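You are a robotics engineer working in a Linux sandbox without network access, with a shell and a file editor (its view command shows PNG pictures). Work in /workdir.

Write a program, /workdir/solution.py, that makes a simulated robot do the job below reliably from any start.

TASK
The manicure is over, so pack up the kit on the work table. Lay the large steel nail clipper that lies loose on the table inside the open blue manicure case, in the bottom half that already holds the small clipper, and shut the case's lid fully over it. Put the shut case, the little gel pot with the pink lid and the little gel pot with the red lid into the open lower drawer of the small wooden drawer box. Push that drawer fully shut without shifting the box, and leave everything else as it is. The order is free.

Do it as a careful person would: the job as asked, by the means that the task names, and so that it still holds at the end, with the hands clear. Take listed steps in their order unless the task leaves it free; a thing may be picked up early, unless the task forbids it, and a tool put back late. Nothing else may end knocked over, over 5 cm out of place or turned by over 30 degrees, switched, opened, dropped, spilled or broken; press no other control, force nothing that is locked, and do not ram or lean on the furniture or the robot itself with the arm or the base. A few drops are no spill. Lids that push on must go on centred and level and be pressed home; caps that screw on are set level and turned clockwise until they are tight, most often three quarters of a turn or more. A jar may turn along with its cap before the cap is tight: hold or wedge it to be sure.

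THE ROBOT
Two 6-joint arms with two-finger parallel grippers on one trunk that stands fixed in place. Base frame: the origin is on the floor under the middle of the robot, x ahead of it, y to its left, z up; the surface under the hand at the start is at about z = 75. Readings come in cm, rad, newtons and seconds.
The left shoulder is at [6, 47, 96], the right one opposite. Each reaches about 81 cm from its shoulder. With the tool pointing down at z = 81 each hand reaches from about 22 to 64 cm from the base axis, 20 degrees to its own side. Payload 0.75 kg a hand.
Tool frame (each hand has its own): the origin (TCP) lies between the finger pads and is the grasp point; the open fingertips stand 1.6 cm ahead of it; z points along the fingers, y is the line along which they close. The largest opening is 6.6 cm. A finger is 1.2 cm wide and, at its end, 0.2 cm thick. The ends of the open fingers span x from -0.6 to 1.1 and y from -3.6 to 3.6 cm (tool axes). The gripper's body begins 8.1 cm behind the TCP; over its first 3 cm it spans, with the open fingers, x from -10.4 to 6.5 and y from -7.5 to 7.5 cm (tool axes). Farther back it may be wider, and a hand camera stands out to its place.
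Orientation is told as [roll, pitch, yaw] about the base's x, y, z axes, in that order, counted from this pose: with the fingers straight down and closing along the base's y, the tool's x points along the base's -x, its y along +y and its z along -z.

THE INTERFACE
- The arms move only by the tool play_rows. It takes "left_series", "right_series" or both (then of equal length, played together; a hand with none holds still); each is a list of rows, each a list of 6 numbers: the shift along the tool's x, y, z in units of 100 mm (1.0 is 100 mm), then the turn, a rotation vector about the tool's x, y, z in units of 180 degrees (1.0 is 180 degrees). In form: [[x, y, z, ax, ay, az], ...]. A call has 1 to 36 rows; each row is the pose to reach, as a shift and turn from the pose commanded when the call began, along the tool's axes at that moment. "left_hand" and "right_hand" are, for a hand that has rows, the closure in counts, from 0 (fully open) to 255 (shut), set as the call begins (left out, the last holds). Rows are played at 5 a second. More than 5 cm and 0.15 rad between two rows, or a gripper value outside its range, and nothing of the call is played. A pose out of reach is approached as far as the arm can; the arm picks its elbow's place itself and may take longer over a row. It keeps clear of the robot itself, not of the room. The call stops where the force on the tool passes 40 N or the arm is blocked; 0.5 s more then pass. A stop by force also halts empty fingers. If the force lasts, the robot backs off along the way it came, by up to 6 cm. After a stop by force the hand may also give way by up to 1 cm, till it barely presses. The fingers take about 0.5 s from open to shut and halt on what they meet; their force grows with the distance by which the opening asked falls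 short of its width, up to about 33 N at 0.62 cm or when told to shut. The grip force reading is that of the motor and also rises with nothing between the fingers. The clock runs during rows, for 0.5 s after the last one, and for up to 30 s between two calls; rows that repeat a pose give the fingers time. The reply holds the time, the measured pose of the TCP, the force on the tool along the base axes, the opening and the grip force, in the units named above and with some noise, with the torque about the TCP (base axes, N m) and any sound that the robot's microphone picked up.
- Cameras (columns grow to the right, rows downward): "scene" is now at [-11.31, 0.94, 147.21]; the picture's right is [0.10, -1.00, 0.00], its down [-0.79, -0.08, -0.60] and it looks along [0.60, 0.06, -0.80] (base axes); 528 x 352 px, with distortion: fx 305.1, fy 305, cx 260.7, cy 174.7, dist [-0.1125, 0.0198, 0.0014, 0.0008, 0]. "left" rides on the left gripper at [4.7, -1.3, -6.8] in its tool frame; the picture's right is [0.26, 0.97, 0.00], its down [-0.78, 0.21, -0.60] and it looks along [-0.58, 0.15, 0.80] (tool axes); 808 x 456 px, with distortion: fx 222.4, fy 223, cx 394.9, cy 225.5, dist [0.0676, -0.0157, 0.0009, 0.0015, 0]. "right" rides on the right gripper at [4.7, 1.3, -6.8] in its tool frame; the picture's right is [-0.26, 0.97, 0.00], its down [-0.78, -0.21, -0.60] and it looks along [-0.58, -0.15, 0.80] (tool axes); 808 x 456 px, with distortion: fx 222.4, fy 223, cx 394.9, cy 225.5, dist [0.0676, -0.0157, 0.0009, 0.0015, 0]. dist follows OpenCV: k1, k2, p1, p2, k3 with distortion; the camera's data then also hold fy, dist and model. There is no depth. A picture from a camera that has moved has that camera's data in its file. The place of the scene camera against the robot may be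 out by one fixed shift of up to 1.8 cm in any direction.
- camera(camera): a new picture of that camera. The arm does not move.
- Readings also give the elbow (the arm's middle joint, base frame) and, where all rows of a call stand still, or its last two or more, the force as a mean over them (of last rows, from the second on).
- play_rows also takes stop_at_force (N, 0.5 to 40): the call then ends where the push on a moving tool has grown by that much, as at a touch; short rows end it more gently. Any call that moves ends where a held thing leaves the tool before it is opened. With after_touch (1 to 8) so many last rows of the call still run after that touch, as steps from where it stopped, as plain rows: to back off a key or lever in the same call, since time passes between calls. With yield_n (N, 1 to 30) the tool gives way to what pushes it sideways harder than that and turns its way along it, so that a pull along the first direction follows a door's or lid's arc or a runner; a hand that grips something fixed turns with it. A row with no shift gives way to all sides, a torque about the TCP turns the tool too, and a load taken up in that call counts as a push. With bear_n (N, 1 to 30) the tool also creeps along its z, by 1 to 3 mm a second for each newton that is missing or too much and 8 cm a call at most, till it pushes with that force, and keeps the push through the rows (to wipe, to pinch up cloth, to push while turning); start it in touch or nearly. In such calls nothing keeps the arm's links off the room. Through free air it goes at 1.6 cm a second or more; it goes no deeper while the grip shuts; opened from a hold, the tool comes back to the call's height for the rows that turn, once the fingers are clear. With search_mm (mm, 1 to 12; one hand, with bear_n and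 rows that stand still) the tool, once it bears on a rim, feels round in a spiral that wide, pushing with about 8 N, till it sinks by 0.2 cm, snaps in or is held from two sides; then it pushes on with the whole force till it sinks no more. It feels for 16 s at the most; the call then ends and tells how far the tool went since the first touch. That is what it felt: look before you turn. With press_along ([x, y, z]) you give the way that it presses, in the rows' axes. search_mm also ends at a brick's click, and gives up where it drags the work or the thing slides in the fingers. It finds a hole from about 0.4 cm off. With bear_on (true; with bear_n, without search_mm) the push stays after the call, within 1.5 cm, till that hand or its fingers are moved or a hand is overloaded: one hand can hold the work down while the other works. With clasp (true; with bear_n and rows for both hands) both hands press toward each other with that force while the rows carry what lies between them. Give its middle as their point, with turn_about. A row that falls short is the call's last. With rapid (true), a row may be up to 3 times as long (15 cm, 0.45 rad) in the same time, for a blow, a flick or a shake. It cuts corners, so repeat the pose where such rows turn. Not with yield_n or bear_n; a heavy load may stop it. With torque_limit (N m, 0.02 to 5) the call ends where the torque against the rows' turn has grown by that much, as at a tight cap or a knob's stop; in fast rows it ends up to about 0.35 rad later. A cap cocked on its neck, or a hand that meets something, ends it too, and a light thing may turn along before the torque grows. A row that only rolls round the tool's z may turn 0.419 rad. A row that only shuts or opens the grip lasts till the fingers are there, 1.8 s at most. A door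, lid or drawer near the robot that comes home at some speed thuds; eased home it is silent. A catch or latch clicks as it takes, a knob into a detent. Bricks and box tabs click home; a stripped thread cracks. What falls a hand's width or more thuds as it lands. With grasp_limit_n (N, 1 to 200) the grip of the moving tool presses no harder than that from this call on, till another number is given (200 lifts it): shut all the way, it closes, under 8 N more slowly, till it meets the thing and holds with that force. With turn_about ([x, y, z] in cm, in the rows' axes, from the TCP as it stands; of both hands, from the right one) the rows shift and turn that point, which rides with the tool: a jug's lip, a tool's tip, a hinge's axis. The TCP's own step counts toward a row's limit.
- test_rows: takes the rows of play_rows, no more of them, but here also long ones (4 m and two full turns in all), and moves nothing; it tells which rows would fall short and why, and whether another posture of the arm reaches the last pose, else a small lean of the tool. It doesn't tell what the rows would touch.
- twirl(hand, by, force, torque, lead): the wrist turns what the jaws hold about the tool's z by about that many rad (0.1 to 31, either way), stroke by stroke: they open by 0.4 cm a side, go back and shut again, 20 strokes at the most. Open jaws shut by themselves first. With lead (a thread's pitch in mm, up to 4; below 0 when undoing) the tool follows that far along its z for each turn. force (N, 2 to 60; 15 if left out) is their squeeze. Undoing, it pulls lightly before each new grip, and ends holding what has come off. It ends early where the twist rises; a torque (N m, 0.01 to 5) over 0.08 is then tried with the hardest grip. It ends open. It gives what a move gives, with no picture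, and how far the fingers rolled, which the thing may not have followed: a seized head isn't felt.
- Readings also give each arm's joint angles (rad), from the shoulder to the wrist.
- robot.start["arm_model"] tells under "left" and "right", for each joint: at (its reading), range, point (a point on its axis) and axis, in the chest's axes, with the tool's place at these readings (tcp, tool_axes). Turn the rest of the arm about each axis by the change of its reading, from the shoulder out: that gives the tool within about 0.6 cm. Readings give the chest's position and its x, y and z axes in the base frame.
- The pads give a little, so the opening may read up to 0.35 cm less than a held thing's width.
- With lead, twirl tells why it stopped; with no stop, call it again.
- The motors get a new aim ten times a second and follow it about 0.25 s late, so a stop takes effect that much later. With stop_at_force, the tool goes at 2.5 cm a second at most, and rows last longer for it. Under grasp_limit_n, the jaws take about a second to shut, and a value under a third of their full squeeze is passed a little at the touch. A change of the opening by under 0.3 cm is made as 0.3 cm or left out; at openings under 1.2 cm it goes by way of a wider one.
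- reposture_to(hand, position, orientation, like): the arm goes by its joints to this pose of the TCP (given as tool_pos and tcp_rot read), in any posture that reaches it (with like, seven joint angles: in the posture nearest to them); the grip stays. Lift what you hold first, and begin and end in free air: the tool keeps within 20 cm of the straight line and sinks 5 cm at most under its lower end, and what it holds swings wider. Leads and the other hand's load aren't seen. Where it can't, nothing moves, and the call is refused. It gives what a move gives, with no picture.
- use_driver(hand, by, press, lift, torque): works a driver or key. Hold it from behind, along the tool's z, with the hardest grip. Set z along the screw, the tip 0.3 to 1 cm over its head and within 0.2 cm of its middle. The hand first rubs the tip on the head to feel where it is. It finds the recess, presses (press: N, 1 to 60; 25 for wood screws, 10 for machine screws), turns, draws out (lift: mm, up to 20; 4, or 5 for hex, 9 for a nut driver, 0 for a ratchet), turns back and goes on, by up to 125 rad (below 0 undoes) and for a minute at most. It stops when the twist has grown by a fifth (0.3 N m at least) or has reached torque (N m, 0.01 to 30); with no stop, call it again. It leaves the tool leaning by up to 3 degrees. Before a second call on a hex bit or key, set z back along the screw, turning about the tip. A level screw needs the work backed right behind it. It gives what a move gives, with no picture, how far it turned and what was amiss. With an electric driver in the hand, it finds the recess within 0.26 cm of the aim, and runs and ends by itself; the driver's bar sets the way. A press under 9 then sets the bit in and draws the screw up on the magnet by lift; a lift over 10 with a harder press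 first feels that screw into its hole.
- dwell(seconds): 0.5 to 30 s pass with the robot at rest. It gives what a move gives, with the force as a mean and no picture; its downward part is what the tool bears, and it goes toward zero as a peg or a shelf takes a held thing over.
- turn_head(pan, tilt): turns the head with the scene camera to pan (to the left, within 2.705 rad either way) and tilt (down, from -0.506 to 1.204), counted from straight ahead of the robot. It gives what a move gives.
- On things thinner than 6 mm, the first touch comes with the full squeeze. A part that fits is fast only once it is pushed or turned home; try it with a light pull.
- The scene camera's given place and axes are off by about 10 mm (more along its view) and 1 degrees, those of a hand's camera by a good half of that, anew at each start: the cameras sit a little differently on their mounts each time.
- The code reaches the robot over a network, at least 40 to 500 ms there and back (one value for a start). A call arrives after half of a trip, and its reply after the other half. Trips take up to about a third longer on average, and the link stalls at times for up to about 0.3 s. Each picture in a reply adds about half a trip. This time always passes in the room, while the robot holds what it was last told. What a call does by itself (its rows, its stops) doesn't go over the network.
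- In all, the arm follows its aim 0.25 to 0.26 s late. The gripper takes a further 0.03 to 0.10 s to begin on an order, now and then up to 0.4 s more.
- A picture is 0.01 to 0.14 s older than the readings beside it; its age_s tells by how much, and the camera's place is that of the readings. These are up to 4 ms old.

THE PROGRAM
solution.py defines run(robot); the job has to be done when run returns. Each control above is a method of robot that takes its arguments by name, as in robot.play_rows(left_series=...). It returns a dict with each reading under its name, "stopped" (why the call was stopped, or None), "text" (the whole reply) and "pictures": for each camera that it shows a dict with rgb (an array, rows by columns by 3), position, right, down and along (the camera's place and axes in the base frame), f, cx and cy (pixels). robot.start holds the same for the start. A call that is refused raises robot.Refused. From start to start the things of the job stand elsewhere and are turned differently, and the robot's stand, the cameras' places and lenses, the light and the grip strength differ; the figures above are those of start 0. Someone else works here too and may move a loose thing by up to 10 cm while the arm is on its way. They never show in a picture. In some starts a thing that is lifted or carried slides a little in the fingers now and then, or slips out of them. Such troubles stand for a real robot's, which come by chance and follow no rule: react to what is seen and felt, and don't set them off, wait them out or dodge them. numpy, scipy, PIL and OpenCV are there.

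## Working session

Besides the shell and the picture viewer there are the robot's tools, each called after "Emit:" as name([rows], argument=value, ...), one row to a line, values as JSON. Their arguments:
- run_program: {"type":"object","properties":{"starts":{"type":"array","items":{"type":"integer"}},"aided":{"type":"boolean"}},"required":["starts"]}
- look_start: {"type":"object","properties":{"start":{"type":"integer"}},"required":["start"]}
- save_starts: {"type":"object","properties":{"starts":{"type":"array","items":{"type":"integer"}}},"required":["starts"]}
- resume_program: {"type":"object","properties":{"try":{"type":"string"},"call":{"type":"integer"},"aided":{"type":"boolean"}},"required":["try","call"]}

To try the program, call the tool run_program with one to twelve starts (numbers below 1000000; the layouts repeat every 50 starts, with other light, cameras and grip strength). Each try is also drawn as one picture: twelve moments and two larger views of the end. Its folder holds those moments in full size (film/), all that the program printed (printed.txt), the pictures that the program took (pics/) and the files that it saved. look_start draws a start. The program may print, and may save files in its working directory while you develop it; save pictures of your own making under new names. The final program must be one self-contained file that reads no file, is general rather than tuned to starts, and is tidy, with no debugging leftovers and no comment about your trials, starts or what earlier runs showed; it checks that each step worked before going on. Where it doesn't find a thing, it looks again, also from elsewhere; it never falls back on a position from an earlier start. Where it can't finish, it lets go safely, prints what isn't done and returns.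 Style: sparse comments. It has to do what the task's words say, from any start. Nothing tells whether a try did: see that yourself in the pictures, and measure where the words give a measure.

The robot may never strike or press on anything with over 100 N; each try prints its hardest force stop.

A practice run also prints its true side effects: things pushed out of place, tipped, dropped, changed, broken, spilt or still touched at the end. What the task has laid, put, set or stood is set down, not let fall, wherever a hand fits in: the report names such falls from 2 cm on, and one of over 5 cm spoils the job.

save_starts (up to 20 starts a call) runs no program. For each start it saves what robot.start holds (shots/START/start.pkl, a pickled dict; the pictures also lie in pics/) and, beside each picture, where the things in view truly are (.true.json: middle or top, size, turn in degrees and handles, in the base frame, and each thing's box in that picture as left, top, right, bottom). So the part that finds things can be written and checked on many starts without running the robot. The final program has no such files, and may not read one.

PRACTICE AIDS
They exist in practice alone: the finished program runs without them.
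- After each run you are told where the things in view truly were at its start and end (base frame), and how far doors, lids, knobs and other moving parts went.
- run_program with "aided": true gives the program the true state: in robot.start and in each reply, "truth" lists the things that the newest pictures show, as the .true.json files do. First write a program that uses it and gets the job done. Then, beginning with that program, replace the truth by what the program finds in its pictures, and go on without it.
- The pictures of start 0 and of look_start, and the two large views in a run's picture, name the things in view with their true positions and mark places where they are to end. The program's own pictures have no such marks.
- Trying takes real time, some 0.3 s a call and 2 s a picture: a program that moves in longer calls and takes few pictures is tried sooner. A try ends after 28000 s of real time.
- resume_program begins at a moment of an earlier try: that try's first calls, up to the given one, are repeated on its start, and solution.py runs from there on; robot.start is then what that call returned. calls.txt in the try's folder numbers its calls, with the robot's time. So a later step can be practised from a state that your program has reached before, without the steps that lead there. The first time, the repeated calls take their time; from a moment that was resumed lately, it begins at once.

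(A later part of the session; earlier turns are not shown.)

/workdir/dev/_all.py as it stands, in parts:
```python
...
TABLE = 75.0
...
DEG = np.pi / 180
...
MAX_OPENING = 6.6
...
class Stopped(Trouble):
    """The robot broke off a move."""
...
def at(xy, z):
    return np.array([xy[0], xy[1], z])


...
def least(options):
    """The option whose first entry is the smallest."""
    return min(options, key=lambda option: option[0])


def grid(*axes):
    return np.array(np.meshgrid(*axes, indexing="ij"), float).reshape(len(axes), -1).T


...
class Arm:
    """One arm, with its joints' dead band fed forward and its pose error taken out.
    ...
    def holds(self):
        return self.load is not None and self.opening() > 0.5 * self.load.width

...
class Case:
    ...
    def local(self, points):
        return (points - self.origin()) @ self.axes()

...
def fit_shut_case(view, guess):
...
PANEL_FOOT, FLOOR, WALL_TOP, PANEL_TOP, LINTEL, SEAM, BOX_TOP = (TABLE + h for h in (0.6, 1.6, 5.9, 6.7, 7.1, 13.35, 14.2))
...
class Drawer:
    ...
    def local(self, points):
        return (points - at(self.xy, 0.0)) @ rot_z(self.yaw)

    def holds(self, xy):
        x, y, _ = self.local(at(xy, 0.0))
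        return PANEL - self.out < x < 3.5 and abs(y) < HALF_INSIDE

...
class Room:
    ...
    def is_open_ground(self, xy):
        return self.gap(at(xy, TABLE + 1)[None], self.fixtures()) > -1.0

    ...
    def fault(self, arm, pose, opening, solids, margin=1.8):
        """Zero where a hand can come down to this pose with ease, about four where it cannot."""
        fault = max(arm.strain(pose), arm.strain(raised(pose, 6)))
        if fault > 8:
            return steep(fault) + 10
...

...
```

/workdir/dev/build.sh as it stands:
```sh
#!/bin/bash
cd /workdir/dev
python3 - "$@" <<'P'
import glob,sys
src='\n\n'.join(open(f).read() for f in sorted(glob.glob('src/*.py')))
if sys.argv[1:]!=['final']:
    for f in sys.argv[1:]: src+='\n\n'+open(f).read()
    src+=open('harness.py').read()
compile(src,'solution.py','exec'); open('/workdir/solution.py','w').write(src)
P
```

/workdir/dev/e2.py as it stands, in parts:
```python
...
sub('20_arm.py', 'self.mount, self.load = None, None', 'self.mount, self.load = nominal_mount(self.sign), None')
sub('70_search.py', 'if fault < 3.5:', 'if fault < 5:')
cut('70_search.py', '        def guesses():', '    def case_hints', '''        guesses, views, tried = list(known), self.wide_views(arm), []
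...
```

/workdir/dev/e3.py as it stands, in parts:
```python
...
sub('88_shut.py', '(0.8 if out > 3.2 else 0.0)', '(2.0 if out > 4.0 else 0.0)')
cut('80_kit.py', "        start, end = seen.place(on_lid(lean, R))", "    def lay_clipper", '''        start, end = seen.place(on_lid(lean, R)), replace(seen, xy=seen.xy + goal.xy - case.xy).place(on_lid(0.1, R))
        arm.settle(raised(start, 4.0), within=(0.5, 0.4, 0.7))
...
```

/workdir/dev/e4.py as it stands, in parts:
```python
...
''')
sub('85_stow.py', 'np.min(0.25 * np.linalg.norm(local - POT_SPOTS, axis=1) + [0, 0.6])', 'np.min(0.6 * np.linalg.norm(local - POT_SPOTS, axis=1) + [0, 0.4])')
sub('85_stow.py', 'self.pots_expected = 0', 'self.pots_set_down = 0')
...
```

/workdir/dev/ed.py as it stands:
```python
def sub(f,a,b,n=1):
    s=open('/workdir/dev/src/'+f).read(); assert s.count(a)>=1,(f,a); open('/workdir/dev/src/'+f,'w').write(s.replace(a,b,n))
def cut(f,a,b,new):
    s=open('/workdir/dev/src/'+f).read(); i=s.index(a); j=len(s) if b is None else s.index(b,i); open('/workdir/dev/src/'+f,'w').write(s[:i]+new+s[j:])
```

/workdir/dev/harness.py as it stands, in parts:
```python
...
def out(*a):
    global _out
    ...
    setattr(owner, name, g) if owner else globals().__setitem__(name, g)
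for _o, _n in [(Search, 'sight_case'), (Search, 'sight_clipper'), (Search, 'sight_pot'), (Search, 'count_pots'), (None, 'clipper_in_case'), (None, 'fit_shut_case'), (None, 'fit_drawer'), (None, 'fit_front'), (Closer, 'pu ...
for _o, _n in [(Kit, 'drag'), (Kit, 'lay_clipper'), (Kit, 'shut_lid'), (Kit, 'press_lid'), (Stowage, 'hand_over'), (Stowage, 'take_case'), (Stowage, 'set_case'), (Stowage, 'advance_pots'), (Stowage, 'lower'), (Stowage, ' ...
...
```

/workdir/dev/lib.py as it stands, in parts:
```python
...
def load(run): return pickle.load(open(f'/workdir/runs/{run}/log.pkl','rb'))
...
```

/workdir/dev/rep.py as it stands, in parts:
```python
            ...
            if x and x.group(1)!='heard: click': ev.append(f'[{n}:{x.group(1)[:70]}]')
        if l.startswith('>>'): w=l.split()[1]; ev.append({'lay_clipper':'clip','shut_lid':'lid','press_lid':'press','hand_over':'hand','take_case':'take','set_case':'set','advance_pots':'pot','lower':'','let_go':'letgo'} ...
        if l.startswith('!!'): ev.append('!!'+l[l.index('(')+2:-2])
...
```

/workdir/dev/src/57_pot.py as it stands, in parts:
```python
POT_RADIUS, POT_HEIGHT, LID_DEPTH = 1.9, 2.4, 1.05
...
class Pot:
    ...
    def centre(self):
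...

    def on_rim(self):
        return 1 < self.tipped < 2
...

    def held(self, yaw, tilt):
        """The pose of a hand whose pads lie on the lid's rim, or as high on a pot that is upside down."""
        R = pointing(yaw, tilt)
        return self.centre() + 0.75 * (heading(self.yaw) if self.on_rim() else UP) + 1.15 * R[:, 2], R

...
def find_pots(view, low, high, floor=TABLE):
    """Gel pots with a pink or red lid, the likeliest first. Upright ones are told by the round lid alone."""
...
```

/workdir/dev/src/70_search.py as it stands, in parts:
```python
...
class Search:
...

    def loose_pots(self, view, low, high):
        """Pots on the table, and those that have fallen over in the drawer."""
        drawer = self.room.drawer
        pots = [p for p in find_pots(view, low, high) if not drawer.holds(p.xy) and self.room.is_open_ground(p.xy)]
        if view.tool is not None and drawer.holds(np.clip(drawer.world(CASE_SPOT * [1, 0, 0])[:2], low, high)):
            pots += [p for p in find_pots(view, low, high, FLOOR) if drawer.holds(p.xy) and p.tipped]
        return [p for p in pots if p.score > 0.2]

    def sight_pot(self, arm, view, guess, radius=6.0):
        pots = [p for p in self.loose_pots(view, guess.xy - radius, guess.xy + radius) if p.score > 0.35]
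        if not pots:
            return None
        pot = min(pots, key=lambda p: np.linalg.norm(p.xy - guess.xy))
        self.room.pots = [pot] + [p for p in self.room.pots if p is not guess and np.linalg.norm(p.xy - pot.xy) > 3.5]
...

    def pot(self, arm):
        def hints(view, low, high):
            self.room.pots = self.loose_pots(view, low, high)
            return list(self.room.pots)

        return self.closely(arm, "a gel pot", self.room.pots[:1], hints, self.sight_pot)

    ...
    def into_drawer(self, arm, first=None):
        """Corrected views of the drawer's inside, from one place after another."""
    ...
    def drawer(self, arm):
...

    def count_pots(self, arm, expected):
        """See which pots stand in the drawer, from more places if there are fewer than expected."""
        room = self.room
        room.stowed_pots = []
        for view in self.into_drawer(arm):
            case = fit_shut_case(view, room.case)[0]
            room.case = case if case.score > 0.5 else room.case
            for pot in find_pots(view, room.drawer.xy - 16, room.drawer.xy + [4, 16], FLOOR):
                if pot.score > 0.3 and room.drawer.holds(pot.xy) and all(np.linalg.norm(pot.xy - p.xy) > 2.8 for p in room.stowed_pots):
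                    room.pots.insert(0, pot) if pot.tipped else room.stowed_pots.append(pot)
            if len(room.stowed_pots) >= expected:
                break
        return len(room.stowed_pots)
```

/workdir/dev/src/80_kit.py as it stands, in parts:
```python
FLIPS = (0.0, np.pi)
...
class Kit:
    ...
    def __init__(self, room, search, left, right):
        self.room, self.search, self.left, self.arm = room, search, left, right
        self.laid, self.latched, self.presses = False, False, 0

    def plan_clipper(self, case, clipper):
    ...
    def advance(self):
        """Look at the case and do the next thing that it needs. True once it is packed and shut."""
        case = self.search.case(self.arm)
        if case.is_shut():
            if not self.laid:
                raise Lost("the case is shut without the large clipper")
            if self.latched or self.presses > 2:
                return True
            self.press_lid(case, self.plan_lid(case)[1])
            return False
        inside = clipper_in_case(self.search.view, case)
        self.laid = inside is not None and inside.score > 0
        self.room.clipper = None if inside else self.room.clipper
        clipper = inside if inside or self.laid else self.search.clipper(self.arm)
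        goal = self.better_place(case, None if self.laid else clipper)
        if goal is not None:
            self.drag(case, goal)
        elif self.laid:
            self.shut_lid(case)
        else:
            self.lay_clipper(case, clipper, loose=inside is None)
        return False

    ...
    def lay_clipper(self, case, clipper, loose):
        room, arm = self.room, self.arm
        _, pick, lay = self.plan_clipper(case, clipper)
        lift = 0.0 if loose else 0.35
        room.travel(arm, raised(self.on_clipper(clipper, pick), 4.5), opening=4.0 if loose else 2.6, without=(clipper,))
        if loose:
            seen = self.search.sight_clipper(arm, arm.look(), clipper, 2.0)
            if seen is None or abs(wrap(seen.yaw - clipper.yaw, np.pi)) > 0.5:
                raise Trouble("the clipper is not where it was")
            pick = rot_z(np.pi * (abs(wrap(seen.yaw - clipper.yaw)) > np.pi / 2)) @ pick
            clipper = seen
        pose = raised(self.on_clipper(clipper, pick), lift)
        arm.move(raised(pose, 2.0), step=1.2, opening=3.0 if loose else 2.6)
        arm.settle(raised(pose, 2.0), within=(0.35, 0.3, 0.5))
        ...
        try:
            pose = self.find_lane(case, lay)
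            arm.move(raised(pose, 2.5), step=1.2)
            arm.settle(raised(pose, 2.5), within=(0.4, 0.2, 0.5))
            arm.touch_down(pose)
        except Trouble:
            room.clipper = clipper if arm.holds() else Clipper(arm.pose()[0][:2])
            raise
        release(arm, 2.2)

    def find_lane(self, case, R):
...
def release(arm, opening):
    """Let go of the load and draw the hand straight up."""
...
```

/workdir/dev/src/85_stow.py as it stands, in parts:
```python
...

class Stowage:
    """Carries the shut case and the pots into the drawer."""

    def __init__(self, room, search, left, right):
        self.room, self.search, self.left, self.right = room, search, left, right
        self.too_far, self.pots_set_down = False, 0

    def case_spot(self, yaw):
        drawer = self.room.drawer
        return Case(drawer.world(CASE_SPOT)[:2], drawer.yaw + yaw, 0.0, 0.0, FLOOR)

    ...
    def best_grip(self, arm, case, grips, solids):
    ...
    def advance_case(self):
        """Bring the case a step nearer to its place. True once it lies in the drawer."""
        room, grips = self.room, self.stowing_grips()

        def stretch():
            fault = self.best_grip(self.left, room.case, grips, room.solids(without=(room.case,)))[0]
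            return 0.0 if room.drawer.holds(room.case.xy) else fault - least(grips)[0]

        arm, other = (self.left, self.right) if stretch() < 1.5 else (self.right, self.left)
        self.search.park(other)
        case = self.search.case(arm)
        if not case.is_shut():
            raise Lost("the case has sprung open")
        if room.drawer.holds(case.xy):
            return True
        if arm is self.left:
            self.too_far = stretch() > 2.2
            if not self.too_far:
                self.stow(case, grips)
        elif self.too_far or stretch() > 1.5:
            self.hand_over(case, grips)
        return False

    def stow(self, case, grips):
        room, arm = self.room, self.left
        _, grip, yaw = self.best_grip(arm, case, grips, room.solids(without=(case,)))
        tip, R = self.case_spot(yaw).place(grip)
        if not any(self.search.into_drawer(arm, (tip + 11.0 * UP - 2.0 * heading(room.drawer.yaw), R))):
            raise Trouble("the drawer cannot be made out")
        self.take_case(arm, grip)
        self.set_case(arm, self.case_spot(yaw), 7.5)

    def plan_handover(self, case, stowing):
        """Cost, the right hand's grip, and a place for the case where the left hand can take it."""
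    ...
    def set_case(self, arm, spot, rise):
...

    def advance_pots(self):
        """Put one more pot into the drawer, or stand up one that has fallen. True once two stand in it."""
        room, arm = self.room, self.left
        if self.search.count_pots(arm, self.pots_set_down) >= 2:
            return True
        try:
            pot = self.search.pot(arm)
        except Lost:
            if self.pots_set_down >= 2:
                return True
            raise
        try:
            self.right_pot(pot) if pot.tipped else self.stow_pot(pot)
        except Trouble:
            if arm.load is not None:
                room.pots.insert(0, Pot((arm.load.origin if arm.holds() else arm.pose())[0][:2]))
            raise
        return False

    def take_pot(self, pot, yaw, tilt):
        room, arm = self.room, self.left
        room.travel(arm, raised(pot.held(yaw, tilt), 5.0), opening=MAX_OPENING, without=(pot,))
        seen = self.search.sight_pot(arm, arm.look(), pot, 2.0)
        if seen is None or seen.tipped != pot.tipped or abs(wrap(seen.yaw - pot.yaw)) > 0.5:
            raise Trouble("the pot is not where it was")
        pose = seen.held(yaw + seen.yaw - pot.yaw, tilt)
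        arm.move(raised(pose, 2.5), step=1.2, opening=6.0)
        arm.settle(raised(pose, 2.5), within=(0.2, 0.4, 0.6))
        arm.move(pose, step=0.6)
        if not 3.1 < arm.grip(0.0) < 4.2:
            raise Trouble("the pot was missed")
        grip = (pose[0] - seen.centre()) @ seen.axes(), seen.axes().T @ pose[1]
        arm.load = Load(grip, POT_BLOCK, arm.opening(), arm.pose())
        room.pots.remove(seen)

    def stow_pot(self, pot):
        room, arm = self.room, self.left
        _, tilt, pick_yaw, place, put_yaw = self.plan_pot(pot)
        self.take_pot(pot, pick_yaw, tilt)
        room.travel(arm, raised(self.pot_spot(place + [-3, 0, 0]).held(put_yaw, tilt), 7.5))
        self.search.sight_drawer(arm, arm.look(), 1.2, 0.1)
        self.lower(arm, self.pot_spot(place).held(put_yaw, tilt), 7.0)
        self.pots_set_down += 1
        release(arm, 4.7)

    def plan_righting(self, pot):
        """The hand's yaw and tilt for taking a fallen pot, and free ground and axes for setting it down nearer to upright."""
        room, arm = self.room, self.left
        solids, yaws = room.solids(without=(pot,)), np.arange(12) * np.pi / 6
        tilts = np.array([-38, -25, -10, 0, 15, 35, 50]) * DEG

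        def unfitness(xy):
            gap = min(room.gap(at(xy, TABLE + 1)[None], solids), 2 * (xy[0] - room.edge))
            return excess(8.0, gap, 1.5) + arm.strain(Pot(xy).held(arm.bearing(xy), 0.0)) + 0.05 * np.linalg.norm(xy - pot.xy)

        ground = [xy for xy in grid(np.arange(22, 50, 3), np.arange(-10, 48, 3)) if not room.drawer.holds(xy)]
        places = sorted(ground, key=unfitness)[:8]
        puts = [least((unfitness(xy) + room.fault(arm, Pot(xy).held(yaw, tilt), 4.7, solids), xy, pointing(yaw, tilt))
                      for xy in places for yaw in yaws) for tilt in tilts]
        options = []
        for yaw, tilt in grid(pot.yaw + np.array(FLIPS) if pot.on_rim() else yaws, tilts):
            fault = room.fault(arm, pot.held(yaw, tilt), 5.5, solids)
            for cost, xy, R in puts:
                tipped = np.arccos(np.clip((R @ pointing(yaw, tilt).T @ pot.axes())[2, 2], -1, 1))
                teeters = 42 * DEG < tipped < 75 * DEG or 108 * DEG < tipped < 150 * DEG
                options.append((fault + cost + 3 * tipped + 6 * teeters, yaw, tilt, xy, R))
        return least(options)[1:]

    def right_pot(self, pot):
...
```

```bash
cd /workdir/dev; python3 - <<'E'
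from ed import *
# clipper
sub('80_kit.py','self.laid, self.latched, self.presses = False, False, 0\n','self.set_down, self.laid, self.latched = False, False, False\n        self.regrips, self.presses = 0, 0\n')
sub('80_kit.py','self.laid = inside is not None and inside.score > 0\n','self.laid = inside is not None and inside.score > 0 and (self.set_down or self.regrips > 1)\n')
sub('80_kit.py','''        lift = 0.0 if loose else 0.35
''','''        lift = 0.0 if loose else 0.35
        self.set_down, self.regrips = False, 0 if loose else self.regrips + 1
''')
sub('80_kit.py','''        release(arm, 2.2)
''','''        self.set_down = True
        release(arm, 2.2)
''')
# case
sub('85_stow.py','self.too_far, self.pots_set_down = False, 0\n','self.too_far, self.case_set_down, self.pot_places = False, False, []\n')
sub('85_stow.py','''            fault = self.best_grip(self.left, room.case, grips, room.solids(without=(room.case,)))[0]
            return 0.0 if room.drawer.holds(room.case.xy) else fault - least(grips)[0]

        arm, other = (self.left, self.right) if stretch() < 1.5 else (self.right, self.left)
''','''            return self.best_grip(self.left, room.case, grips, room.solids(without=(room.case,)))[0] - least(grips)[0]

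        arm, other = (self.left, self.right) if room.drawer.holds(room.case.xy) or stretch() < 1.5 else (self.right, self.left)
''')
sub('85_stow.py','''        if room.drawer.holds(case.xy):
            return True
        if arm is self.left:
''','''        if room.drawer.holds(case.xy):
            if self.case_set_down or stretch() > 3.0:
                return True
            self.too_far = False
            if arm is self.left:
                self.stow(case, grips)
        elif arm is self.left:
''')
sub('85_stow.py','''        self.set_case(arm, self.case_spot(yaw), 7.5)
''','''        self.set_case(arm, self.case_spot(yaw), 7.5)
        self.case_set_down = True
''')
sub('85_stow.py','''            self.too_far = False
            if arm is self.left:
                self.stow''','''            if arm is self.left:
                self.stow''')
# pots
cut('85_stow.py','    def advance_pots(self):','        try:\n            self.right_pot(pot) if','''    def advance_pots(self):
        """Put one more pot into the drawer, or stand up one that has fallen. True once two stand in it."""
        room, arm = self.room, self.left
        inside = self.search.pots_inside(arm, len(self.pot_places))
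        strays = [pot for pot in inside if self.is_stray(pot)]
        room.stowed_pots = [pot for pot in inside if pot not in strays]
        if len(room.stowed_pots) >= 2:
            return True
        room.pots = strays + [pot for pot in room.pots if not room.drawer.holds(pot.xy)]
        try:
            pot = strays[0] if strays else self.search.pot(arm)
        except Lost:
            if len(self.pot_places) >= 2:
                return True
            raise
''')
sub('85_stow.py','''    def take_pot(self''','''    def is_stray(self, pot):
        """Whether a pot has fallen into the drawer, rather than been set down, and the hand can get at it."""
        if not pot.tipped and any(np.linalg.norm(self.room.drawer.local(pot.centre()) - p) < 2.0 for p in self.pot_places):
            return False
        solids = self.room.solids(without=(*self.room.pots, *self.room.stowed_pots))
        return min(self.room.fault(self.left, pot.held(*grip), 4.8, solids, 0.9) for grip in pot.grips(TILTS)) < 3.0

    def take_pot(self''')
sub('85_stow.py','self.pots_set_down += 1\n','self.pot_places.append(at(place, FLOOR + POT_HEIGHT / 2))\n')
sub('85_stow.py','''        tilts = np.array([-38, -25, -10, 0, 15, 35, 50]) * DEG

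''','''
''')
sub('85_stow.py','for yaw in yaws) for tilt in tilts]','for yaw in yaws) for tilt in TILTS]')
sub('85_stow.py','for yaw, tilt in grid(pot.yaw + np.array(FLIPS) if pot.on_rim() else yaws, tilts):','for yaw, tilt in pot.grips(TILTS):')
sub('85_stow.py','''

class Stowage:''','''TILTS = np.array([-38, -25, -10, 0, 15, 35, 50]) * DEG


class Stowage:'''.replace('TILTS','\nTILTS',1))
sub('57_pot.py','''    def held(self''','''    def grips(self, tilts):
        """Yaws and tilts of a hand that closes across it."""
        return grid(self.yaw + np.arange(0, 12, 6 if self.on_rim() else 1) * np.pi / 6, tilts)

    def held(self''')
cut('70_search.py','    def loose_pots','    def pot(self','''    def loose_pots(self, view, low, high):
        return [p for p in find_pots(view, low, high) if p.score > 0.2 and not self.room.drawer.holds(p.xy) and self.room.is_open_ground(p.xy)]

    def sight_pot(self, arm, view, guess, radius=6.0):
        low, high = guess.xy - radius, guess.xy + radius
        pots = [p for p in (self.loose_pots(view, low, high) if guess.floor == TABLE else find_pots(view, low, high, FLOOR)) if p.score > 0.35]
        if not pots:
            return None
        pot = min(pots, key=lambda p: np.linalg.norm(p.xy - guess.xy))
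        self.room.pots = [pot] + [p for p in self.room.pots if p is not guess and np.linalg.norm(p.xy - pot.xy) > 2.5]
        return pot

''')
cut('70_search.py','    def count_pots',None,'''    def pots_inside(self, arm, expected):
        """The pots in the drawer, seen from more places if there are fewer than expected."""
        room, pots = self.room, []
        for view in self.into_drawer(arm):
            case = fit_shut_case(view, room.case)[0]
            room.case = case if case.score > 0.5 else room.case
            for pot in find_pots(view, room.drawer.xy - 16, room.drawer.xy + [4, 16], FLOOR):
                if pot.score > 0.3 and room.drawer.holds(pot.xy) and all(np.linalg.norm(pot.xy - p.xy) > 2.4 for p in pots):
                    pots.append(pot)
            if len(pots) >= expected:
                break
        return pots
''')
sub('../harness.py',"(Search, 'count_pots')","(Search, 'pots_inside')")
E
sed -n '/def plan_pot/,$p' src/85_stow.py; head -5 src/85_stow.py
```

```text
    def plan_pot(self, pot):
        """Fault, the hand's tilt, its yaw for taking the pot, the place in the drawer and its yaw there."""
        room, arm = self.room, self.left
        solids, yaws = room.solids(without=(pot,)), np.arange(12) * np.pi / 6
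        rim = POT_RADIUS * np.array([heading(a) for a in yaws])

        def crowding(local):
            gap = room.gap(at(self.pot_spot(local).xy, FLOOR + 1) + rim, solids)
            return excess(1.1, gap, 0.3) + np.min(0.6 * np.linalg.norm(local - POT_SPOTS, axis=1) + [0, 0.4])

        places = []
        for cost, p in sorted(((crowding(p), p) for p in grid(np.arange(-11, -3), np.arange(-8, 9), [0])), key=lambda o: o[0]):
            if len(places) < 6 and all(np.linalg.norm(p - other) > 1.2 for _, other in places):
                places.append((cost, p))
        options = []
        for tilt in np.array([-30, -20, -10, 0, 10, 20, 30]) * DEG:
            put = least((cost + room.fault(arm, self.pot_spot(p).held(yaw, tilt), 4.6, solids), p, yaw) for cost, p in places for yaw in yaws)
            pick = least((room.fault(arm, pot.held(yaw, tilt), 6.0, solids, 2.4) + 0.1 * abs(wrap(yaw - put[2])), yaw) for yaw in yaws)
            options.append((pick[0] + put[0] + 0.3 * abs(tilt), tilt, pick[1], *put[1:]))
        return least(options)

    def advance_pots(self):
        """Put one more pot into the drawer, or stand up one that has fallen. True once two stand in it."""
        room, arm = self.room, self.left
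        inside = self.search.pots_inside(arm, len(self.pot_places))
        strays = [pot for pot in inside if self.is_stray(pot)]
        room.stowed_pots = [pot for pot in inside if pot not in strays]
        if len(room.stowed_pots) >= 2:
            return True
        room.pots = strays + [pot for pot in room.pots if not room.drawer.holds(pot.xy)]
        try:
            pot = strays[0] if strays else self.search.pot(arm)
        except Lost:
            if len(self.pot_places) >= 2:
                return True
            raise
        try:
            self.right_pot(pot) if pot.tipped else self.stow_pot(pot)
        except Trouble:
            if arm.load is not None:
                room.pots.insert(0, Pot((arm.load.origin if arm.holds() else arm.pose())[0][:2]))
            raise
        return False

    def is_stray(self, pot):
        """Whether a pot has fallen into the drawer, rather than been set down, and the hand can get at it."""
        if not pot.tipped and any(np.linalg.norm(self.room.drawer.local(pot.centre()) - p) < 2.0 for p in self.pot_places):
            return False
        solids = self.room.solids(without=(*self.room.pots, *self.room.stowed_pots))
        return min(self.room.fault(self.left, pot.held(*grip), 4.8, solids, 0.9) for grip in pot.grips(TILTS)) < 3.0

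    def take_pot(self, pot, yaw, tilt):
        room, arm = self.room, self.left
        room.travel(arm, raised(pot.held(yaw, tilt), 5.0), opening=MAX_OPENING, without=(pot,))
        seen = self.search.sight_pot(arm, arm.look(), pot, 2.0)
        if seen is None or seen.tipped != pot.tipped or abs(wrap(seen.yaw - pot.yaw)) > 0.5:
            raise Trouble("the pot is not where it was")
        pose = seen.held(yaw + seen.yaw - pot.yaw, tilt)
        arm.move(raised(pose, 2.5), step=1.2, opening=6.0)
        arm.settle(raised(pose, 2.5), within=(0.2, 0.4, 0.6))
        arm.move(pose, step=0.6)
        if not 3.1 < arm.grip(0.0) < 4.2:
            raise Trouble("the pot was missed")
        grip = (pose[0] - seen.centre()) @ seen.axes(), seen.axes().T @ pose[1]
        arm.load = Load(grip, POT_BLOCK, arm.opening(), arm.pose())
        room.pots.remove(seen)

    def stow_pot(self, pot):
        room, arm = self.room, self.left
        _, tilt, pick_yaw, place, put_yaw = self.plan_pot(pot)
        self.take_pot(pot, pick_yaw, tilt)
        room.travel(arm, raised(self.pot_spot(place + [-3, 0, 0]).held(put_yaw, tilt), 7.5))
        self.search.sight_drawer(arm, arm.look(), 1.2, 0.1)
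        self.lower(arm, self.pot_spot(place).held(put_yaw, tilt), 7.0)
        self.pot_places.append(at(place, FLOOR + POT_HEIGHT / 2))
        release(arm, 4.7)

    def plan_righting(self, pot):
        """The hand's yaw and tilt for taking a fallen pot, and free ground and axes for setting it down nearer to upright."""
        room, arm = self.room, self.left
        solids, yaws = room.solids(without=(pot,)), np.arange(12) * np.pi / 6

        def unfitness(xy):
            gap = min(room.gap(at(xy, TABLE + 1)[None], solids), 2 * (xy[0] - room.edge))
            return excess(8.0, gap, 1.5) + arm.strain(Pot(xy).held(arm.bearing(xy), 0.0)) + 0.05 * np.linalg.norm(xy - pot.xy)

        ground = [xy for xy in grid(np.arange(22, 50, 3), np.arange(-10, 48, 3)) if not room.drawer.holds(xy)]
        places = sorted(ground, key=unfitness)[:8]
        puts = [least((unfitness(xy) + room.fault(arm, Pot(xy).held(yaw, tilt), 4.7, solids), xy, pointing(yaw, tilt))
                      for xy in places for yaw in yaws) for tilt in TILTS]
        options = []
        for yaw, tilt in pot.grips(TILTS):
            fault = room.fault(arm, pot.held(yaw, tilt), 5.5, solids)
            for cost, xy, R in puts:
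                tipped = np.arccos(np.clip((R @ pointing(yaw, tilt).T @ pot.axes())[2, 2], -1, 1))
                teeters = 42 * DEG < tipped < 75 * DEG or 108 * DEG < tipped < 150 * DEG
                options.append((fault + cost + 3 * tipped + 6 * teeters, yaw, tilt, xy, R))
        return least(options)[1:]

    def right_pot(self, pot):
        room, arm = self.room, self.left
        yaw, tilt, xy, R = self.plan_righting(pot)
        self.take_pot(pot, yaw, tilt)
        tip, axes = arm.load.grip
        lid = R @ axes[2]
        left = Pot(xy, TABLE, 0.0, np.arccos(np.clip(lid[2], -1, 1)), np.arctan2(lid[1], lid[0]))
        pose = left.centre() + R @ (tip @ axes), R
        room.travel(arm, raised(pose, 3.0), height=TABLE + 4.0)
        self.lower(arm, pose, 2.5)
        room.pots.insert(0, Pot(xy))
        release(arm, 4.7)
CASE_SPOT = np.array([-6.6, -4.3, 0.0])
POT_SPOTS = np.array([[-5.0, 5.0, 0.0], [-10.0, 4.0, 0.0]])

TILTS = np.array([-38, -25, -10, 0, 15, 35, 50]) * DEG
```

```bash
cd /workdir/dev; python3 - <<'E'
from ed import *
sub('85_stow.py','0.0]])\n\nTILTS','0.0]])\nTILTS')
sub('57_pot.py','''    def grips(self''','''    def jaw(self):
        """How wide a hand opens for it."""
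        return 6.0 if self.floor == TABLE else 4.9

    def grips(self''')
sub('85_stow.py','pot.held(yaw, tilt), 6.0, solids, 2.4)','pot.held(yaw, tilt), pot.jaw(), solids, 2.4)')
sub('85_stow.py','pot.held(*grip), 4.8, solids, 0.9)','pot.held(*grip), pot.jaw(), solids, 0.9)')
sub('85_stow.py','step=1.2, opening=6.0)','step=1.2, opening=pot.jaw())')
sub('85_stow.py','within=(0.2, 0.4, 0.6))','within=(0.2, 0.3, 0.6))')
sub('85_stow.py','pot.held(yaw, tilt), 5.5, solids)','pot.held(yaw, tilt), pot.jaw(), solids)')
sub('85_stow.py','self.search.pots_inside(arm, len(self.pot_places))','self.search.pots_inside(arm, min(2, len(self.pot_places) + self.pot_fell))')
sub('85_stow.py','self.too_far, self.case_set_down, self.pot_places = False, False, []\n','self.too_far, self.case_set_down = False, False\n        self.pot_places, self.pot_fell = [], False\n')
sub('85_stow.py','''            if arm.load is not None:
                room.pots.insert''','''            if arm.load is not None:
                self.pot_fell = not arm.holds()
                room.pots.insert''')
sub('85_stow.py','''        room.pots.remove(seen)
''','''        room.pots.remove(seen)
        self.pot_fell = False
''')
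sub('../rep.py',"'hand_over':'hand',","'hand_over':'hand','right_pot':'RIGHT',")
E
cat > x6.py <<'E'
import random as _random
_dropped = {}
_KINDS = ('clipper', 'case', 'pot')
_play = Arm.play
def _play2(self, tcps, opening=None):
    if self.load is not None and opening is None and len(tcps) >= 5:
        kind = 'clipper' if self.load.width < 2 else 'pot' if self.load.width < 4.5 else 'case'
        key = kind + self.side
        if kind in _KINDS and _dropped.get(key, 0) < (2 if kind == 'pot' else 1) and _random.random() < len(tcps) / 28:
            _dropped[key] = _dropped.get(key, 0) + 1
            k = _random.randrange(1, len(tcps) - 2)
            _play(self, tcps[:k]); out('>> DROP-' + kind, k, len(tcps))
            load, self.load = self.load, None
            _play(self, tcps[k:k + 3], MAX_OPENING if kind == 'case' else load.width + 0.8)
            _play(self, [self.command] * 4, 0.0)
            self.load = load
            raise Stopped('test drop')
    return _play(self, tcps, opening)
Arm.play = _play2
E
./build.sh x6.py
```

```text
(no output)
```

Emit:
run_program(starts=[48,0,1,2], aided=true)

```text
start 48: the program ran to its end; ended at 558 s after 258 calls; force stops 0; side effects: none; picture: runs/023_start48/film.png
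truly, at the start (base frame, cm): large nail clipper middle [45.8, -33.5, 75.1], turned 138.0 degrees; manicure case middle [37.2, -19.4, 75.7], turned -99.0 degrees; blue manicure case lid middle [41.3, -20.1, 79.1], turned to 92.3 degrees (shut 0.0, open 180.0); inside of the drawer box lower drawer top [44.8, 15.0, 76.6], turned -90.0 degrees; pink gel pot middle [37.0, 37.0, 76.0], turned -90.0 degrees; red gel pot middle [27.0, 35.0, 76.0], turned -90.0 degrees; drawer box lower drawer middle [44.5, 15.0, 77.8], slid to 14.0 (shut 0.0, open 14.5); blue set pusher elastic middle [41.3, -19.9, 81.0], slid to -0.0 (shut 0.0, open 0.6); blue set ear pick elastic middle [41.2, -19.8, 79.9], slid to -0.0 (shut 0.0, open 0.6); blue set tweezers elastic middle [41.1, -19.8, 78.8], slid to -0.0 (shut 0.0, open 0.6); blue set file elastic middle [41.0, -19.8, 77.5], slid to -0.0 (shut 0.0, open 0.6); blue case clasp button middle [34.1, -18.9, 76.2], slid to -0.0 (shut 0.0, open 0.2); blue set large clipper elastic middle [36.0, -17.8, 75.6], slid to -0.0 (shut 0.0, open 0.6); blue set spare elastic middle [37.4, -18.0, 75.5], slid to -0.0 (shut 0.0, open 0.6); blue set small nail clipper lever middle [38.7, -18.6, 75.8], turned to -0.0 degrees (shut 0.0, open 174.0); blue set small clipper elastic middle [38.7, -18.2, 75.7], slid to 0.24 (shut 0.0, open 0.6)
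truly, at the end (base frame, cm): drawer box lower drawer middle [58.5, 15.0, 77.8], slid to 0.0 (shut 0.0, open 14.5); gold ring middle [46.0, 40.7, 75.2], turned -90.0 degrees; gel brush middle [47.3, -45.1, 75.4], turned -86.0 degrees; silver ring middle [47.1, 38.1, 75.2], turned -90.0 degrees; lid middle [54.5, 37.5, 79.8], turned -70.0 degrees; dial middle [56.0, -45.0, 79.8], turned to 0.0 degrees (shut 0.0, open 355.0); practice nail on a white stand middle [40.0, -63.0, 76.6], turned -90.0 degrees; night light switch middle [33.6, -70.0, 81.4], turned to -10.0 degrees (shut -10.0, open 10.0); body butter jar middle [54.5, 37.5, 77.5], turned -70.0 degrees; soak bowl middle [52.5, 51.5, 78.4], turned -90.0 degrees; kitchen timer middle [56.0, -45.0, 76.7], turned -90.0 degrees; night light middle [33.2, -70.0, 77.3], turned -90.0 degrees; blue gel pot lid middle [56.5, -34.9, 76.9], turned -76.0 degrees; blue gel pot middle [56.5, -34.9, 76.0], turned -76.0 degrees; practice nail on a black stand middle [40.0, -68.0, 76.6], turned -90.0 degrees; trinket dish middle [51.0, -61.5, 76.2], turned -90.0 degrees
truly, parts that move: blue manicure case lid turns from 0 (shut) to 180 (open) degrees: 92.3 at the start, -0 to 93.6 on the way, 1 at the end; drawer box lower drawer slides from 0 (shut) to 145 (open) mm: 140 at the start, -0 to 145 on the way, 0 at the end; blue set pusher elastic slides from 0 (shut) to 6 (open) mm: -0 at the start, -0 to -0 on the way, -0 at the end; blue set ear pick elastic slides from 0 (shut) to 6 (open) mm: -0 at the start, -0 to -0 on the way, -0 at the end; blue set tweezers elastic slides from 0 (shut) to 6 (open) mm: -0 at the start, -0 to -0 on the way, -0 at the end; blue set file elastic slides from 0 (shut) to 6 (open) mm: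 -0 at the start, -0 to -0 on the way, -0 at the end; blue case clasp button slides from 0 (shut) to 2 (open) mm: -0 at the start, -0 to -0 on the way, -0 at the end; blue set large clipper elastic slides from 0 (shut) to 6 (open) mm: -0 at the start, -0 to 2.1 on the way, 2 at the end
Trying again: test drop.
Trying again: test drop.
Trying again: test drop.
Trying again: the left arm was stopped: stopped in row 5 (left hand): the held thing left the tool; the commanded pose is now the measured one.
Trying again: test drop.
Trying again: test drop.

start 0: the program ran to its end; ended at 461 s after 249 calls; force stops 0; side effects: none; picture: runs/023_start0/film.png
truly, at the start (base frame, cm): large nail clipper middle [54.6, -34.8, 75.1], turned -179.0 degrees; manicure case middle [44.7, -34.9, 75.7], turned 39.0 degrees; blue manicure case lid middle [42.1, -31.6, 79.1], turned to 92.3 degrees (shut 0.0, open 180.0); inside of the drawer box lower drawer top [49.8, 10.0, 76.6], turned -90.0 degrees; pink gel pot middle [42.0, 32.0, 76.0], turned -90.0 degrees; red gel pot middle [32.0, 30.0, 76.0], turned -90.0 degrees; drawer box lower drawer middle [49.5, 10.0, 77.8], slid to 14.0 (shut 0.0, open 14.5); blue set small nail clipper lever middle [43.1, -34.4, 75.8], turned to -0.0 degrees (shut 0.0, open 174.0); blue set small clipper elastic middle [42.8, -34.7, 75.7], slid to 0.24 (shut 0.0, open 0.6); blue set spare elastic middle [43.6, -35.8, 75.5], slid to -0.0 (shut 0.0, open 0.6); blue set large clipper elastic middle [44.5, -36.8, 75.6], slid to -0.0 (shut 0.0, open 0.6); blue case clasp button middle [46.7, -37.3, 76.2], slid to -0.0 (shut 0.0, open 0.2); blue set large nail clipper lever middle [54.0, -34.8, 75.4], turned to -0.0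 degrees (shut 0.0, open 174.0); blue set large nail clipper jaw middle [54.1, -34.8, 75.3], turned to -0.0 degrees (shut 0.0, open 2.0); red gel pot lid middle [32.0, 30.0, 76.9], turned -90.0 degrees; drawer box upper drawer middle [63.5, 10.0, 84.4], slid to 0.0 (shut 0.0, open 14.5)
truly, at the end (base frame, cm): drawer box lower drawer middle [63.5, 10.0, 77.8], slid to 0.01 (shut 0.0, open 14.5); gold ring middle [51.0, 35.7, 75.2], turned -90.0 degrees; gel brush middle [52.3, -50.1, 75.4], turned -86.0 degrees; silver ring middle [52.1, 33.1, 75.2], turned -90.0 degrees; soak bowl middle [57.5, 46.5, 78.4], turned -90.0 degrees; lid middle [59.5, 32.5, 79.8], turned -70.0 degrees; dial middle [61.0, -50.0, 79.8], turned to 0.0 degrees (shut 0.0, open 355.0); practice nail on a white stand middle [45.0, -68.0, 76.6], turned -90.0 degrees; body butter jar middle [59.5, 32.5, 77.5], turned -70.0 degrees; blue gel pot lid middle [61.5, -39.9, 76.9], turned -76.0 degrees; night light switch middle [38.5, -75.0, 81.4], turned to -10.0 degrees (shut -10.0, open 10.0); kitchen timer middle [61.0, -50.0, 76.7], turned -90.0 degrees; blue gel pot middle [61.5, -39.9, 76.0], turned -76.0 degrees; night light middle [38.2, -75.0, 77.3], turned -90.0 degrees; practice nail on a black stand middle [45.0, -73.0, 76.6], turned -90.0 degrees; trinket dish middle [56.0, -66.5, 76.2], turned -90.0 degrees
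truly, parts that move: blue manicure case lid turns from 0 (shut) to 180 (open) degrees: 92.3 at the start, -0 to 93.6 on the way, 1 at the end; drawer box lower drawer slides from 0 (shut) to 145 (open) mm: 140 at the start, 0.1 to 140.1 on the way, 0.1 at the end; blue set small nail clipper lever turns from 0 (shut) to 174 (open) degrees: -0 at the start, -0 to -0 on the way, -0 at the end; blue set small clipper elastic slides from 0 (shut) to 6 (open) mm: 2.4 at the start, 2.4 to 2.4 on the way, 2.4 at the end; blue set spare elastic slides from 0 (shut) to 6 (open) mm: -0 at the start, -0 to -0 on the way, -0 at the end; blue set large clipper elastic slides from 0 (shut) to 6 (open) mm: -0 at the start, -0 to 2 on the way, 1.3 at the end; blue case clasp button slides from 0 (shut) to 2 (open) mm: -0 at the start, -0 to -0 on the way, -0 at the end; blue set large nail clipper lever turns from 0 (shut) to 174 (open) degrees: -0 at the start, -0 to -0 on the way, -0 at the end
Trying again: test drop.
Trying again: test drop.
Trying again: test drop.
Trying again: test drop.

start 1: the program ran to its end; ended at 406 s after 240 calls; force stops 0; side effects: red gel tipped; picture: runs/023_start1/film.png
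truly, at the start (base frame, cm): large nail clipper middle [44.0, -33.6, 75.1], turned 159.0 degrees; manicure case middle [43.8, -10.9, 75.7], turned 32.0 degrees; blue manicure case lid middle [41.5, -7.3, 79.1], turned to 92.3 degrees (shut 0.0, open 180.0); inside of the drawer box lower drawer top [44.8, 15.0, 76.6], turned -90.0 degrees; pink gel pot middle [37.0, 37.0, 76.0], turned -90.0 degrees; red gel pot middle [27.0, 35.0, 76.0], turned -90.0 degrees; drawer box lower drawer middle [44.5, 15.0, 77.8], slid to 14.0 (shut 0.0, open 14.5); pink gel pot lid middle [37.0, 37.0, 76.9], turned -90.0 degrees; drawer box upper drawer middle [58.5, 15.0, 84.4], slid to 0.0 (shut 0.0, open 14.5); red gel pot lid middle [27.0, 35.0, 76.9], turned -90.0 degrees; blue set small nail clipper lever middle [42.2, -10.3, 75.8], turned to -0.0 degrees (shut 0.0, open 174.0); blue set small clipper elastic middle [41.8, -10.5, 75.7], slid to 0.24 (shut 0.0, open 0.6); blue set small nail clipper jaw middle [42.1, -10.3, 75.7], turned to -0.0 degrees (shut 0.0, open 2.0); small nail clipper middle [41.7, -10.6, 75.5], turned 32.0 degrees; blue set spare elastic middle [42.5, -11.6, 75.5], slid to -0.0 (shut 0.0, open 0.6); blue set large clipper elastic middle [43.3, -12.8, 75.6], slid to -0.0 (shut 0.0, open 0.6)
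truly, at the end (base frame, cm): drawer box lower drawer middle [58.5, 15.0, 77.8], slid to 0.0 (shut 0.0, open 14.5); gold ring middle [46.0, 40.7, 75.2], turned -90.0 degrees; gel brush middle [47.3, -45.1, 75.4], turned -86.0 degrees; silver ring middle [47.1, 38.1, 75.2], turned -90.0 degrees; lid middle [54.5, 37.5, 79.8], turned -70.0 degrees; dial middle [56.0, -45.0, 79.8], turned to 0.0 degrees (shut 0.0, open 355.0); practice nail on a white stand middle [40.0, -63.0, 76.6], turned -90.0 degrees; night light switch middle [33.6, -70.0, 81.4], turned to -10.0 degrees (shut -10.0, open 10.0); body butter jar middle [54.5, 37.5, 77.5], turned -70.0 degrees; soak bowl middle [52.5, 51.5, 78.4], turned -90.0 degrees; kitchen timer middle [56.0, -45.0, 76.7], turned -90.0 degrees; night light middle [33.2, -70.0, 77.3], turned -90.0 degrees; blue gel pot lid middle [56.5, -34.9, 76.9], turned -76.0 degrees; blue gel pot middle [56.5, -34.9, 76.0], turned -76.0 degrees; practice nail on a black stand middle [40.0, -68.0, 76.6], turned -90.0 degrees; trinket dish middle [51.0, -61.5, 76.2], turned -90.0 degrees
truly, parts that move: blue manicure case lid turns from 0 (shut) to 180 (open) degrees: 92.3 at the start, -0 to 94.1 on the way, 1 at the end; drawer box lower drawer slides from 0 (shut) to 145 (open) mm: 140 at the start, -0 to 140 on the way, 0 at the end; drawer box upper drawer slides from 0 (shut) to 145 (open) mm: 0 at the start, 0 to 0 on the way, 0 at the end; blue set small nail clipper lever turns from 0 (shut) to 174 (open) degrees: -0 at the start, -0 to -0 on the way, -0 at the end; blue set small clipper elastic slides from 0 (shut) to 6 (open) mm: 2.4 at the start, 2.4 to 2.4 on the way, 2.4 at the end; blue set small nail clipper jaw turns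 from 0 (shut) to 2 (open) degrees: -0 at the start, -0 to -0 on the way, -0 at the end; blue set spare elastic slides from 0 (shut) to 6 (open) mm: -0 at the start, -0 to -0 on the way, -0 at the end; blue set large clipper elastic slides from 0 (shut) to 6 (open) mm: -0 at the start, -0 to 2.1 on the way, 2 at the end
Trying again: test drop.
Trying again: test drop.
Trying again: test drop.
Trying again: test drop.
Trying again: test drop.

start 2: the program ran to its end; ended at 394 s after 241 calls; force stops 0; side effects: red gel tipped; blue case was dropped, not set down; manicure case was let fall 6 cm into its place; picture: runs/023_start2/film.png
truly, at the start (base frame, cm): large nail clipper middle [25.1, -23.0, 75.1], turned 47.0 degrees; manicure case middle [46.5, -15.4, 75.7], turned -175.0 degrees; blue manicure case lid middle [46.8, -19.5, 79.1], turned to 92.3 degrees (shut 0.0, open 180.0); inside of the drawer box lower drawer top [44.8, 20.0, 76.6], turned -90.0 degrees; pink gel pot middle [37.0, 42.0, 76.0], turned -90.0 degrees; red gel pot middle [27.0, 40.0, 76.0], turned -90.0 degrees; drawer box lower drawer middle [44.5, 20.0, 77.8], slid to 14.0 (shut 0.0, open 14.5); drawer box upper drawer middle [58.5, 20.0, 84.4], slid to 0.0 (shut 0.0, open 14.5); blue set ear pick elastic middle [47.0, -19.4, 79.9], slid to -0.0 (shut 0.0, open 0.6); blue set tweezers elastic middle [47.0, -19.3, 78.8], slid to -0.0 (shut 0.0, open 0.6); blue case clasp button middle [46.2, -12.2, 76.2], slid to -0.0 (shut 0.0, open 0.2); blue set file elastic middle [46.9, -19.1, 77.5], slid to -0.0 (shut 0.0, open 0.6); blue set large clipper elastic middle [47.8, -13.9, 75.6], slid to -0.0 (shut 0.0, open 0.6); blue set small nail clipper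 lever middle [47.6, -16.6, 75.8], turned to -0.0 degrees (shut 0.0, open 174.0); blue set spare elastic middle [47.9, -15.3, 75.5], slid to -0.0 (shut 0.0, open 0.6); small drawer box middle [61.0, 20.0, 82.1], turned -90.0 degrees
truly, at the end (base frame, cm): manicure case middle [45.8, 15.6, 77.1], turned -179.0 degrees; blue manicure case lid middle [45.8, 15.6, 78.4], turned to 1.0 degrees (shut 0.0, open 180.0); inside of the drawer box lower drawer top [44.8, 20.0, 76.6], turned -90.0 degrees; pink gel pot middle [46.9, 24.8, 77.6], turned 23.0 degrees; red gel pot middle [26.1, 32.7, 76.3], turned -158.0 degrees; drawer box lower drawer middle [44.5, 20.0, 77.8], slid to 13.99 (shut 0.0, open 14.5); red gel pot lid middle [26.1, 32.7, 75.5], turned -158.0 degrees; night light switch middle [33.6, -65.0, 81.4], turned to -10.0 degrees (shut -10.0, open 10.0); gel brush middle [47.3, -40.1, 75.4], turned -86.0 degrees; practice nail on a white stand middle [40.0, -58.0, 76.6], turned -90.0 degrees; pink gel pot lid middle [46.9, 24.8, 78.5], turned 23.0 degrees; gold ring middle [46.0, 45.7, 75.2], turned -90.0 degrees; silver ring middle [47.1, 43.1, 75.2], turned -90.0 degrees; night light middle [33.2, -65.0, 77.3], turned -90.0 degrees; lid middle [54.5, 42.5, 79.8], turned -70.0 degrees; dial middle [56.0, -40.0, 79.8], turned to 0.0 degrees (shut 0.0, open 355.0)
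truly, parts that move: blue manicure case lid turns from 0 (shut) to 180 (open) degrees: 92.3 at the start, -0 to 94.9 on the way, 1 at the end; drawer box lower drawer slides from 0 (shut) to 145 (open) mm: 140 at the start, 139.9 to 140 on the way, 139.9 at the end; drawer box upper drawer slides from 0 (shut) to 145 (open) mm: 0 at the start, 0 to 0 on the way, 0 at the end; blue set ear pick elastic slides from 0 (shut) to 6 (open) mm: -0 at the start, -0 to -0 on the way, -0 at the end; blue set tweezers elastic slides from 0 (shut) to 6 (open) mm: -0 at the start, -0 to -0 on the way, -0 at the end; blue case clasp button slides from 0 (shut) to 2 (open) mm: -0 at the start, -0 to -0 on the way, -0 at the end; blue set file elastic slides from 0 (shut) to 6 (open) mm: -0 at the start, -0 to -0 on the way, -0 at the end; blue set large clipper elastic slides from 0 (shut) to 6 (open) mm: -0 at the start, -0 to 2.1 on the way, 2 at the end
Trying again: test drop.
Trying again: test drop.
Trying again: test drop.
Trying again: test drop.
Trying again: test drop.
Not done: putting the pots into the drawer, shutting the drawer (a gel pot is not to be found within the left hand's reach).
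```

```bash
cd /workdir/dev; python3 rep.py 023 | grep -v printed | sed "s/!!test drop//g; s/letgo@[0-9]*//g" | cut -c1-700; for s in 48 0 1 2; do echo == $s; grep -A5 'DROP' ../runs/023_start$s/out.txt | grep -E 'DROP|T (e nail|manic|pink gel pot|red gel pot)' | awk '/DROP/{if(l)print l; l=$0; next}{x=$0; l=l" |"substr($0,8)}END{print l}' | cut -c1-200; done
```

```text
023_start0 clip@17 lid@50 press@53 hand@60 take@60 set@66 DROP-case@68    hand@75 take@75 set@81 take@99 set@108 DROP-case@109   take@120 set@128 pot@144 DROP-pot@155 [156:heard: thud]   pot@157 DROP-pot@175     pot@180 pot@200 pot@222 front 2.51/0.78 front 0.02/0.77 
    low: drawer@118:0.41 drawer@120:0.50 case@142:None drawer@212:0.34
    end: out 0.01 box shift 0.0 0.0 manicure [-7.7 -5.1] z77.2 t1 pink [-10.6   4.1] z77.6 t0 red [-5.1  5. ] z77.6 t0 lid 1.0 clip-case [  75.7 -142.     6. ]
023_start1 clip@16 DROP-clipper@35 [36:heard: thud]   clip@41 lid@74 press@77 hand@85 take@85 set@91 DROP-case@93 [94:heard: thud]    hand@100 take@100 set@106 take@124 set@130 DROP-case@131   take@140 set@146 pot@160 DROP-pot@170   pot@172 DROP-pot@187   pot@189 pot@214 front 2.46/0.79 front 0.01/0.78 
    low: drawer@178:0.44
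    end: out -0.0 box shift 0.0 0.0 manicure [-7.2 -4.3] z77.1 t0 pink [-5.2  4.9] z77.6 t0 red [-5.2  9.2] z78.5 t90 lid 1.0 clip-case [75.7 32.   7. ]
023_start2 clip@16 DROP-clipper@34   clip@43 lid@73 press@76 hand@83 take@83 set@89 DROP-case@91    hand@98 take@98 set@107 take@126 set@133 DROP-case@138     take@147 set@154 pot@166 DROP-pot@177   pot@179 DROP-pot@196   pot@198 pot@224 !!a gel pot is not to be found within the left hand's reach 
    low: pot@187:None
    end: out 13.99 box shift -0.0 0.0 manicure [-6.2 -4.4] z77.1 t0 pink [-5.1  4.8] z77.6 t0 red [-25.9  12.7] z76.3 t180 lid 1.0 clip-case [  75.8 -177.     8. ]
023_start48 clip@16 DROP-clipper@34 [35:heard: thud]   clip@40 lid@73 press@76 hand@84 take@84 set@90 DROP-case@92    take@102 set@108 DROP-case@109   take@119 set@125 [126:stopped in row 5 (left hand): the held thing left the tool; the comman] !!the left arm was stopped: stopped in row 5 (left hand): the held thing left the tool; the commanded pose is now the measured one  take@134 set@141 pot@155 DROP-pot@166   pot@168 DROP-pot@182   pot@184 pot@210 pot@229 front 2.75/0.78 front 0.01/0.77 
    low: drawer@222:0.46
    end: out -0.0 box shift 0.0 0.0 manicure [-7.1 -4.1] z77.1 t0 pink [-11.4   4.1] z77.6 t0 red [-6.  4.] z77.6 t0 lid 1.0 clip-case [ 75.8 -98.    8. ]
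== 48
>> DROP-clipper 6 50 | e nail clipper [44.7, -31.7, 75.1] 108.0 0
>> DROP-case 29 32 | manicure case [30.4, -0.7, 75.5] 82.0 0
>> DROP-case 2 8 | manicure case [30.4, -0.7, 75.5] 82.0 0
>> DROP-pot 12 30 | red gel pot [33.2, 28.6, 76.0] -143.0 0
>> DROP-pot 3 8 | red gel pot [33.3, 28.8, 76.0] -142.0 0
== 0
>> DROP-case 3 20 | manicure case [42.8, -30.7, 75.6] 50.0 1
>> DROP-case 4 8 | manicure case [31.9, -11.8, 75.6] 113.0 1
>> DROP-pot 7 18 | red gel pot [39.1, 23.4, 76.0] -101.0 0
>> DROP-pot 1 8 | red gel pot [52.0, 15.1, 77.6] 141.0 0
== 1
>> DROP-clipper 5 26 | e nail clipper [47.1, -27.7, 75.1] 112.0 0
>> DROP-case 3 17 | manicure case [41.1, -8.5, 75.5] 49.0 0
>> DROP-case 2 8 | manicure case [30.0, 0.4, 75.5] 89.0 0
>> DROP-pot 5 8 | red gel pot [27.2, 35.3, 76.0] -90.0 0
>> DROP-pot 23 31 | red gel pot [46.1, 23.7, 77.9] 29.0 180
== 2
>> DROP-clipper 1 9 | e nail clipper [25.0, -22.9, 75.1] 50.0 0
>> DROP-case 2 14 | manicure case [44.9, -11.9, 75.5] 171.0 0 | manicure case [45.1, -12.1, 75.5] 165.0 0
>> DROP-case 1 8 | manicure case [45.9, 15.4, 77.1] -180.0 0
>> DROP-pot 30 44 | red gel pot [38.0, 31.2, 82.7] 4.0 0 | red gel pot [26.1, 32.7, 76.3] -158.0 180
>> DROP-pot 3 14 | pink gel pot [37.4, 37.6, 76.0] -98.0 0
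```

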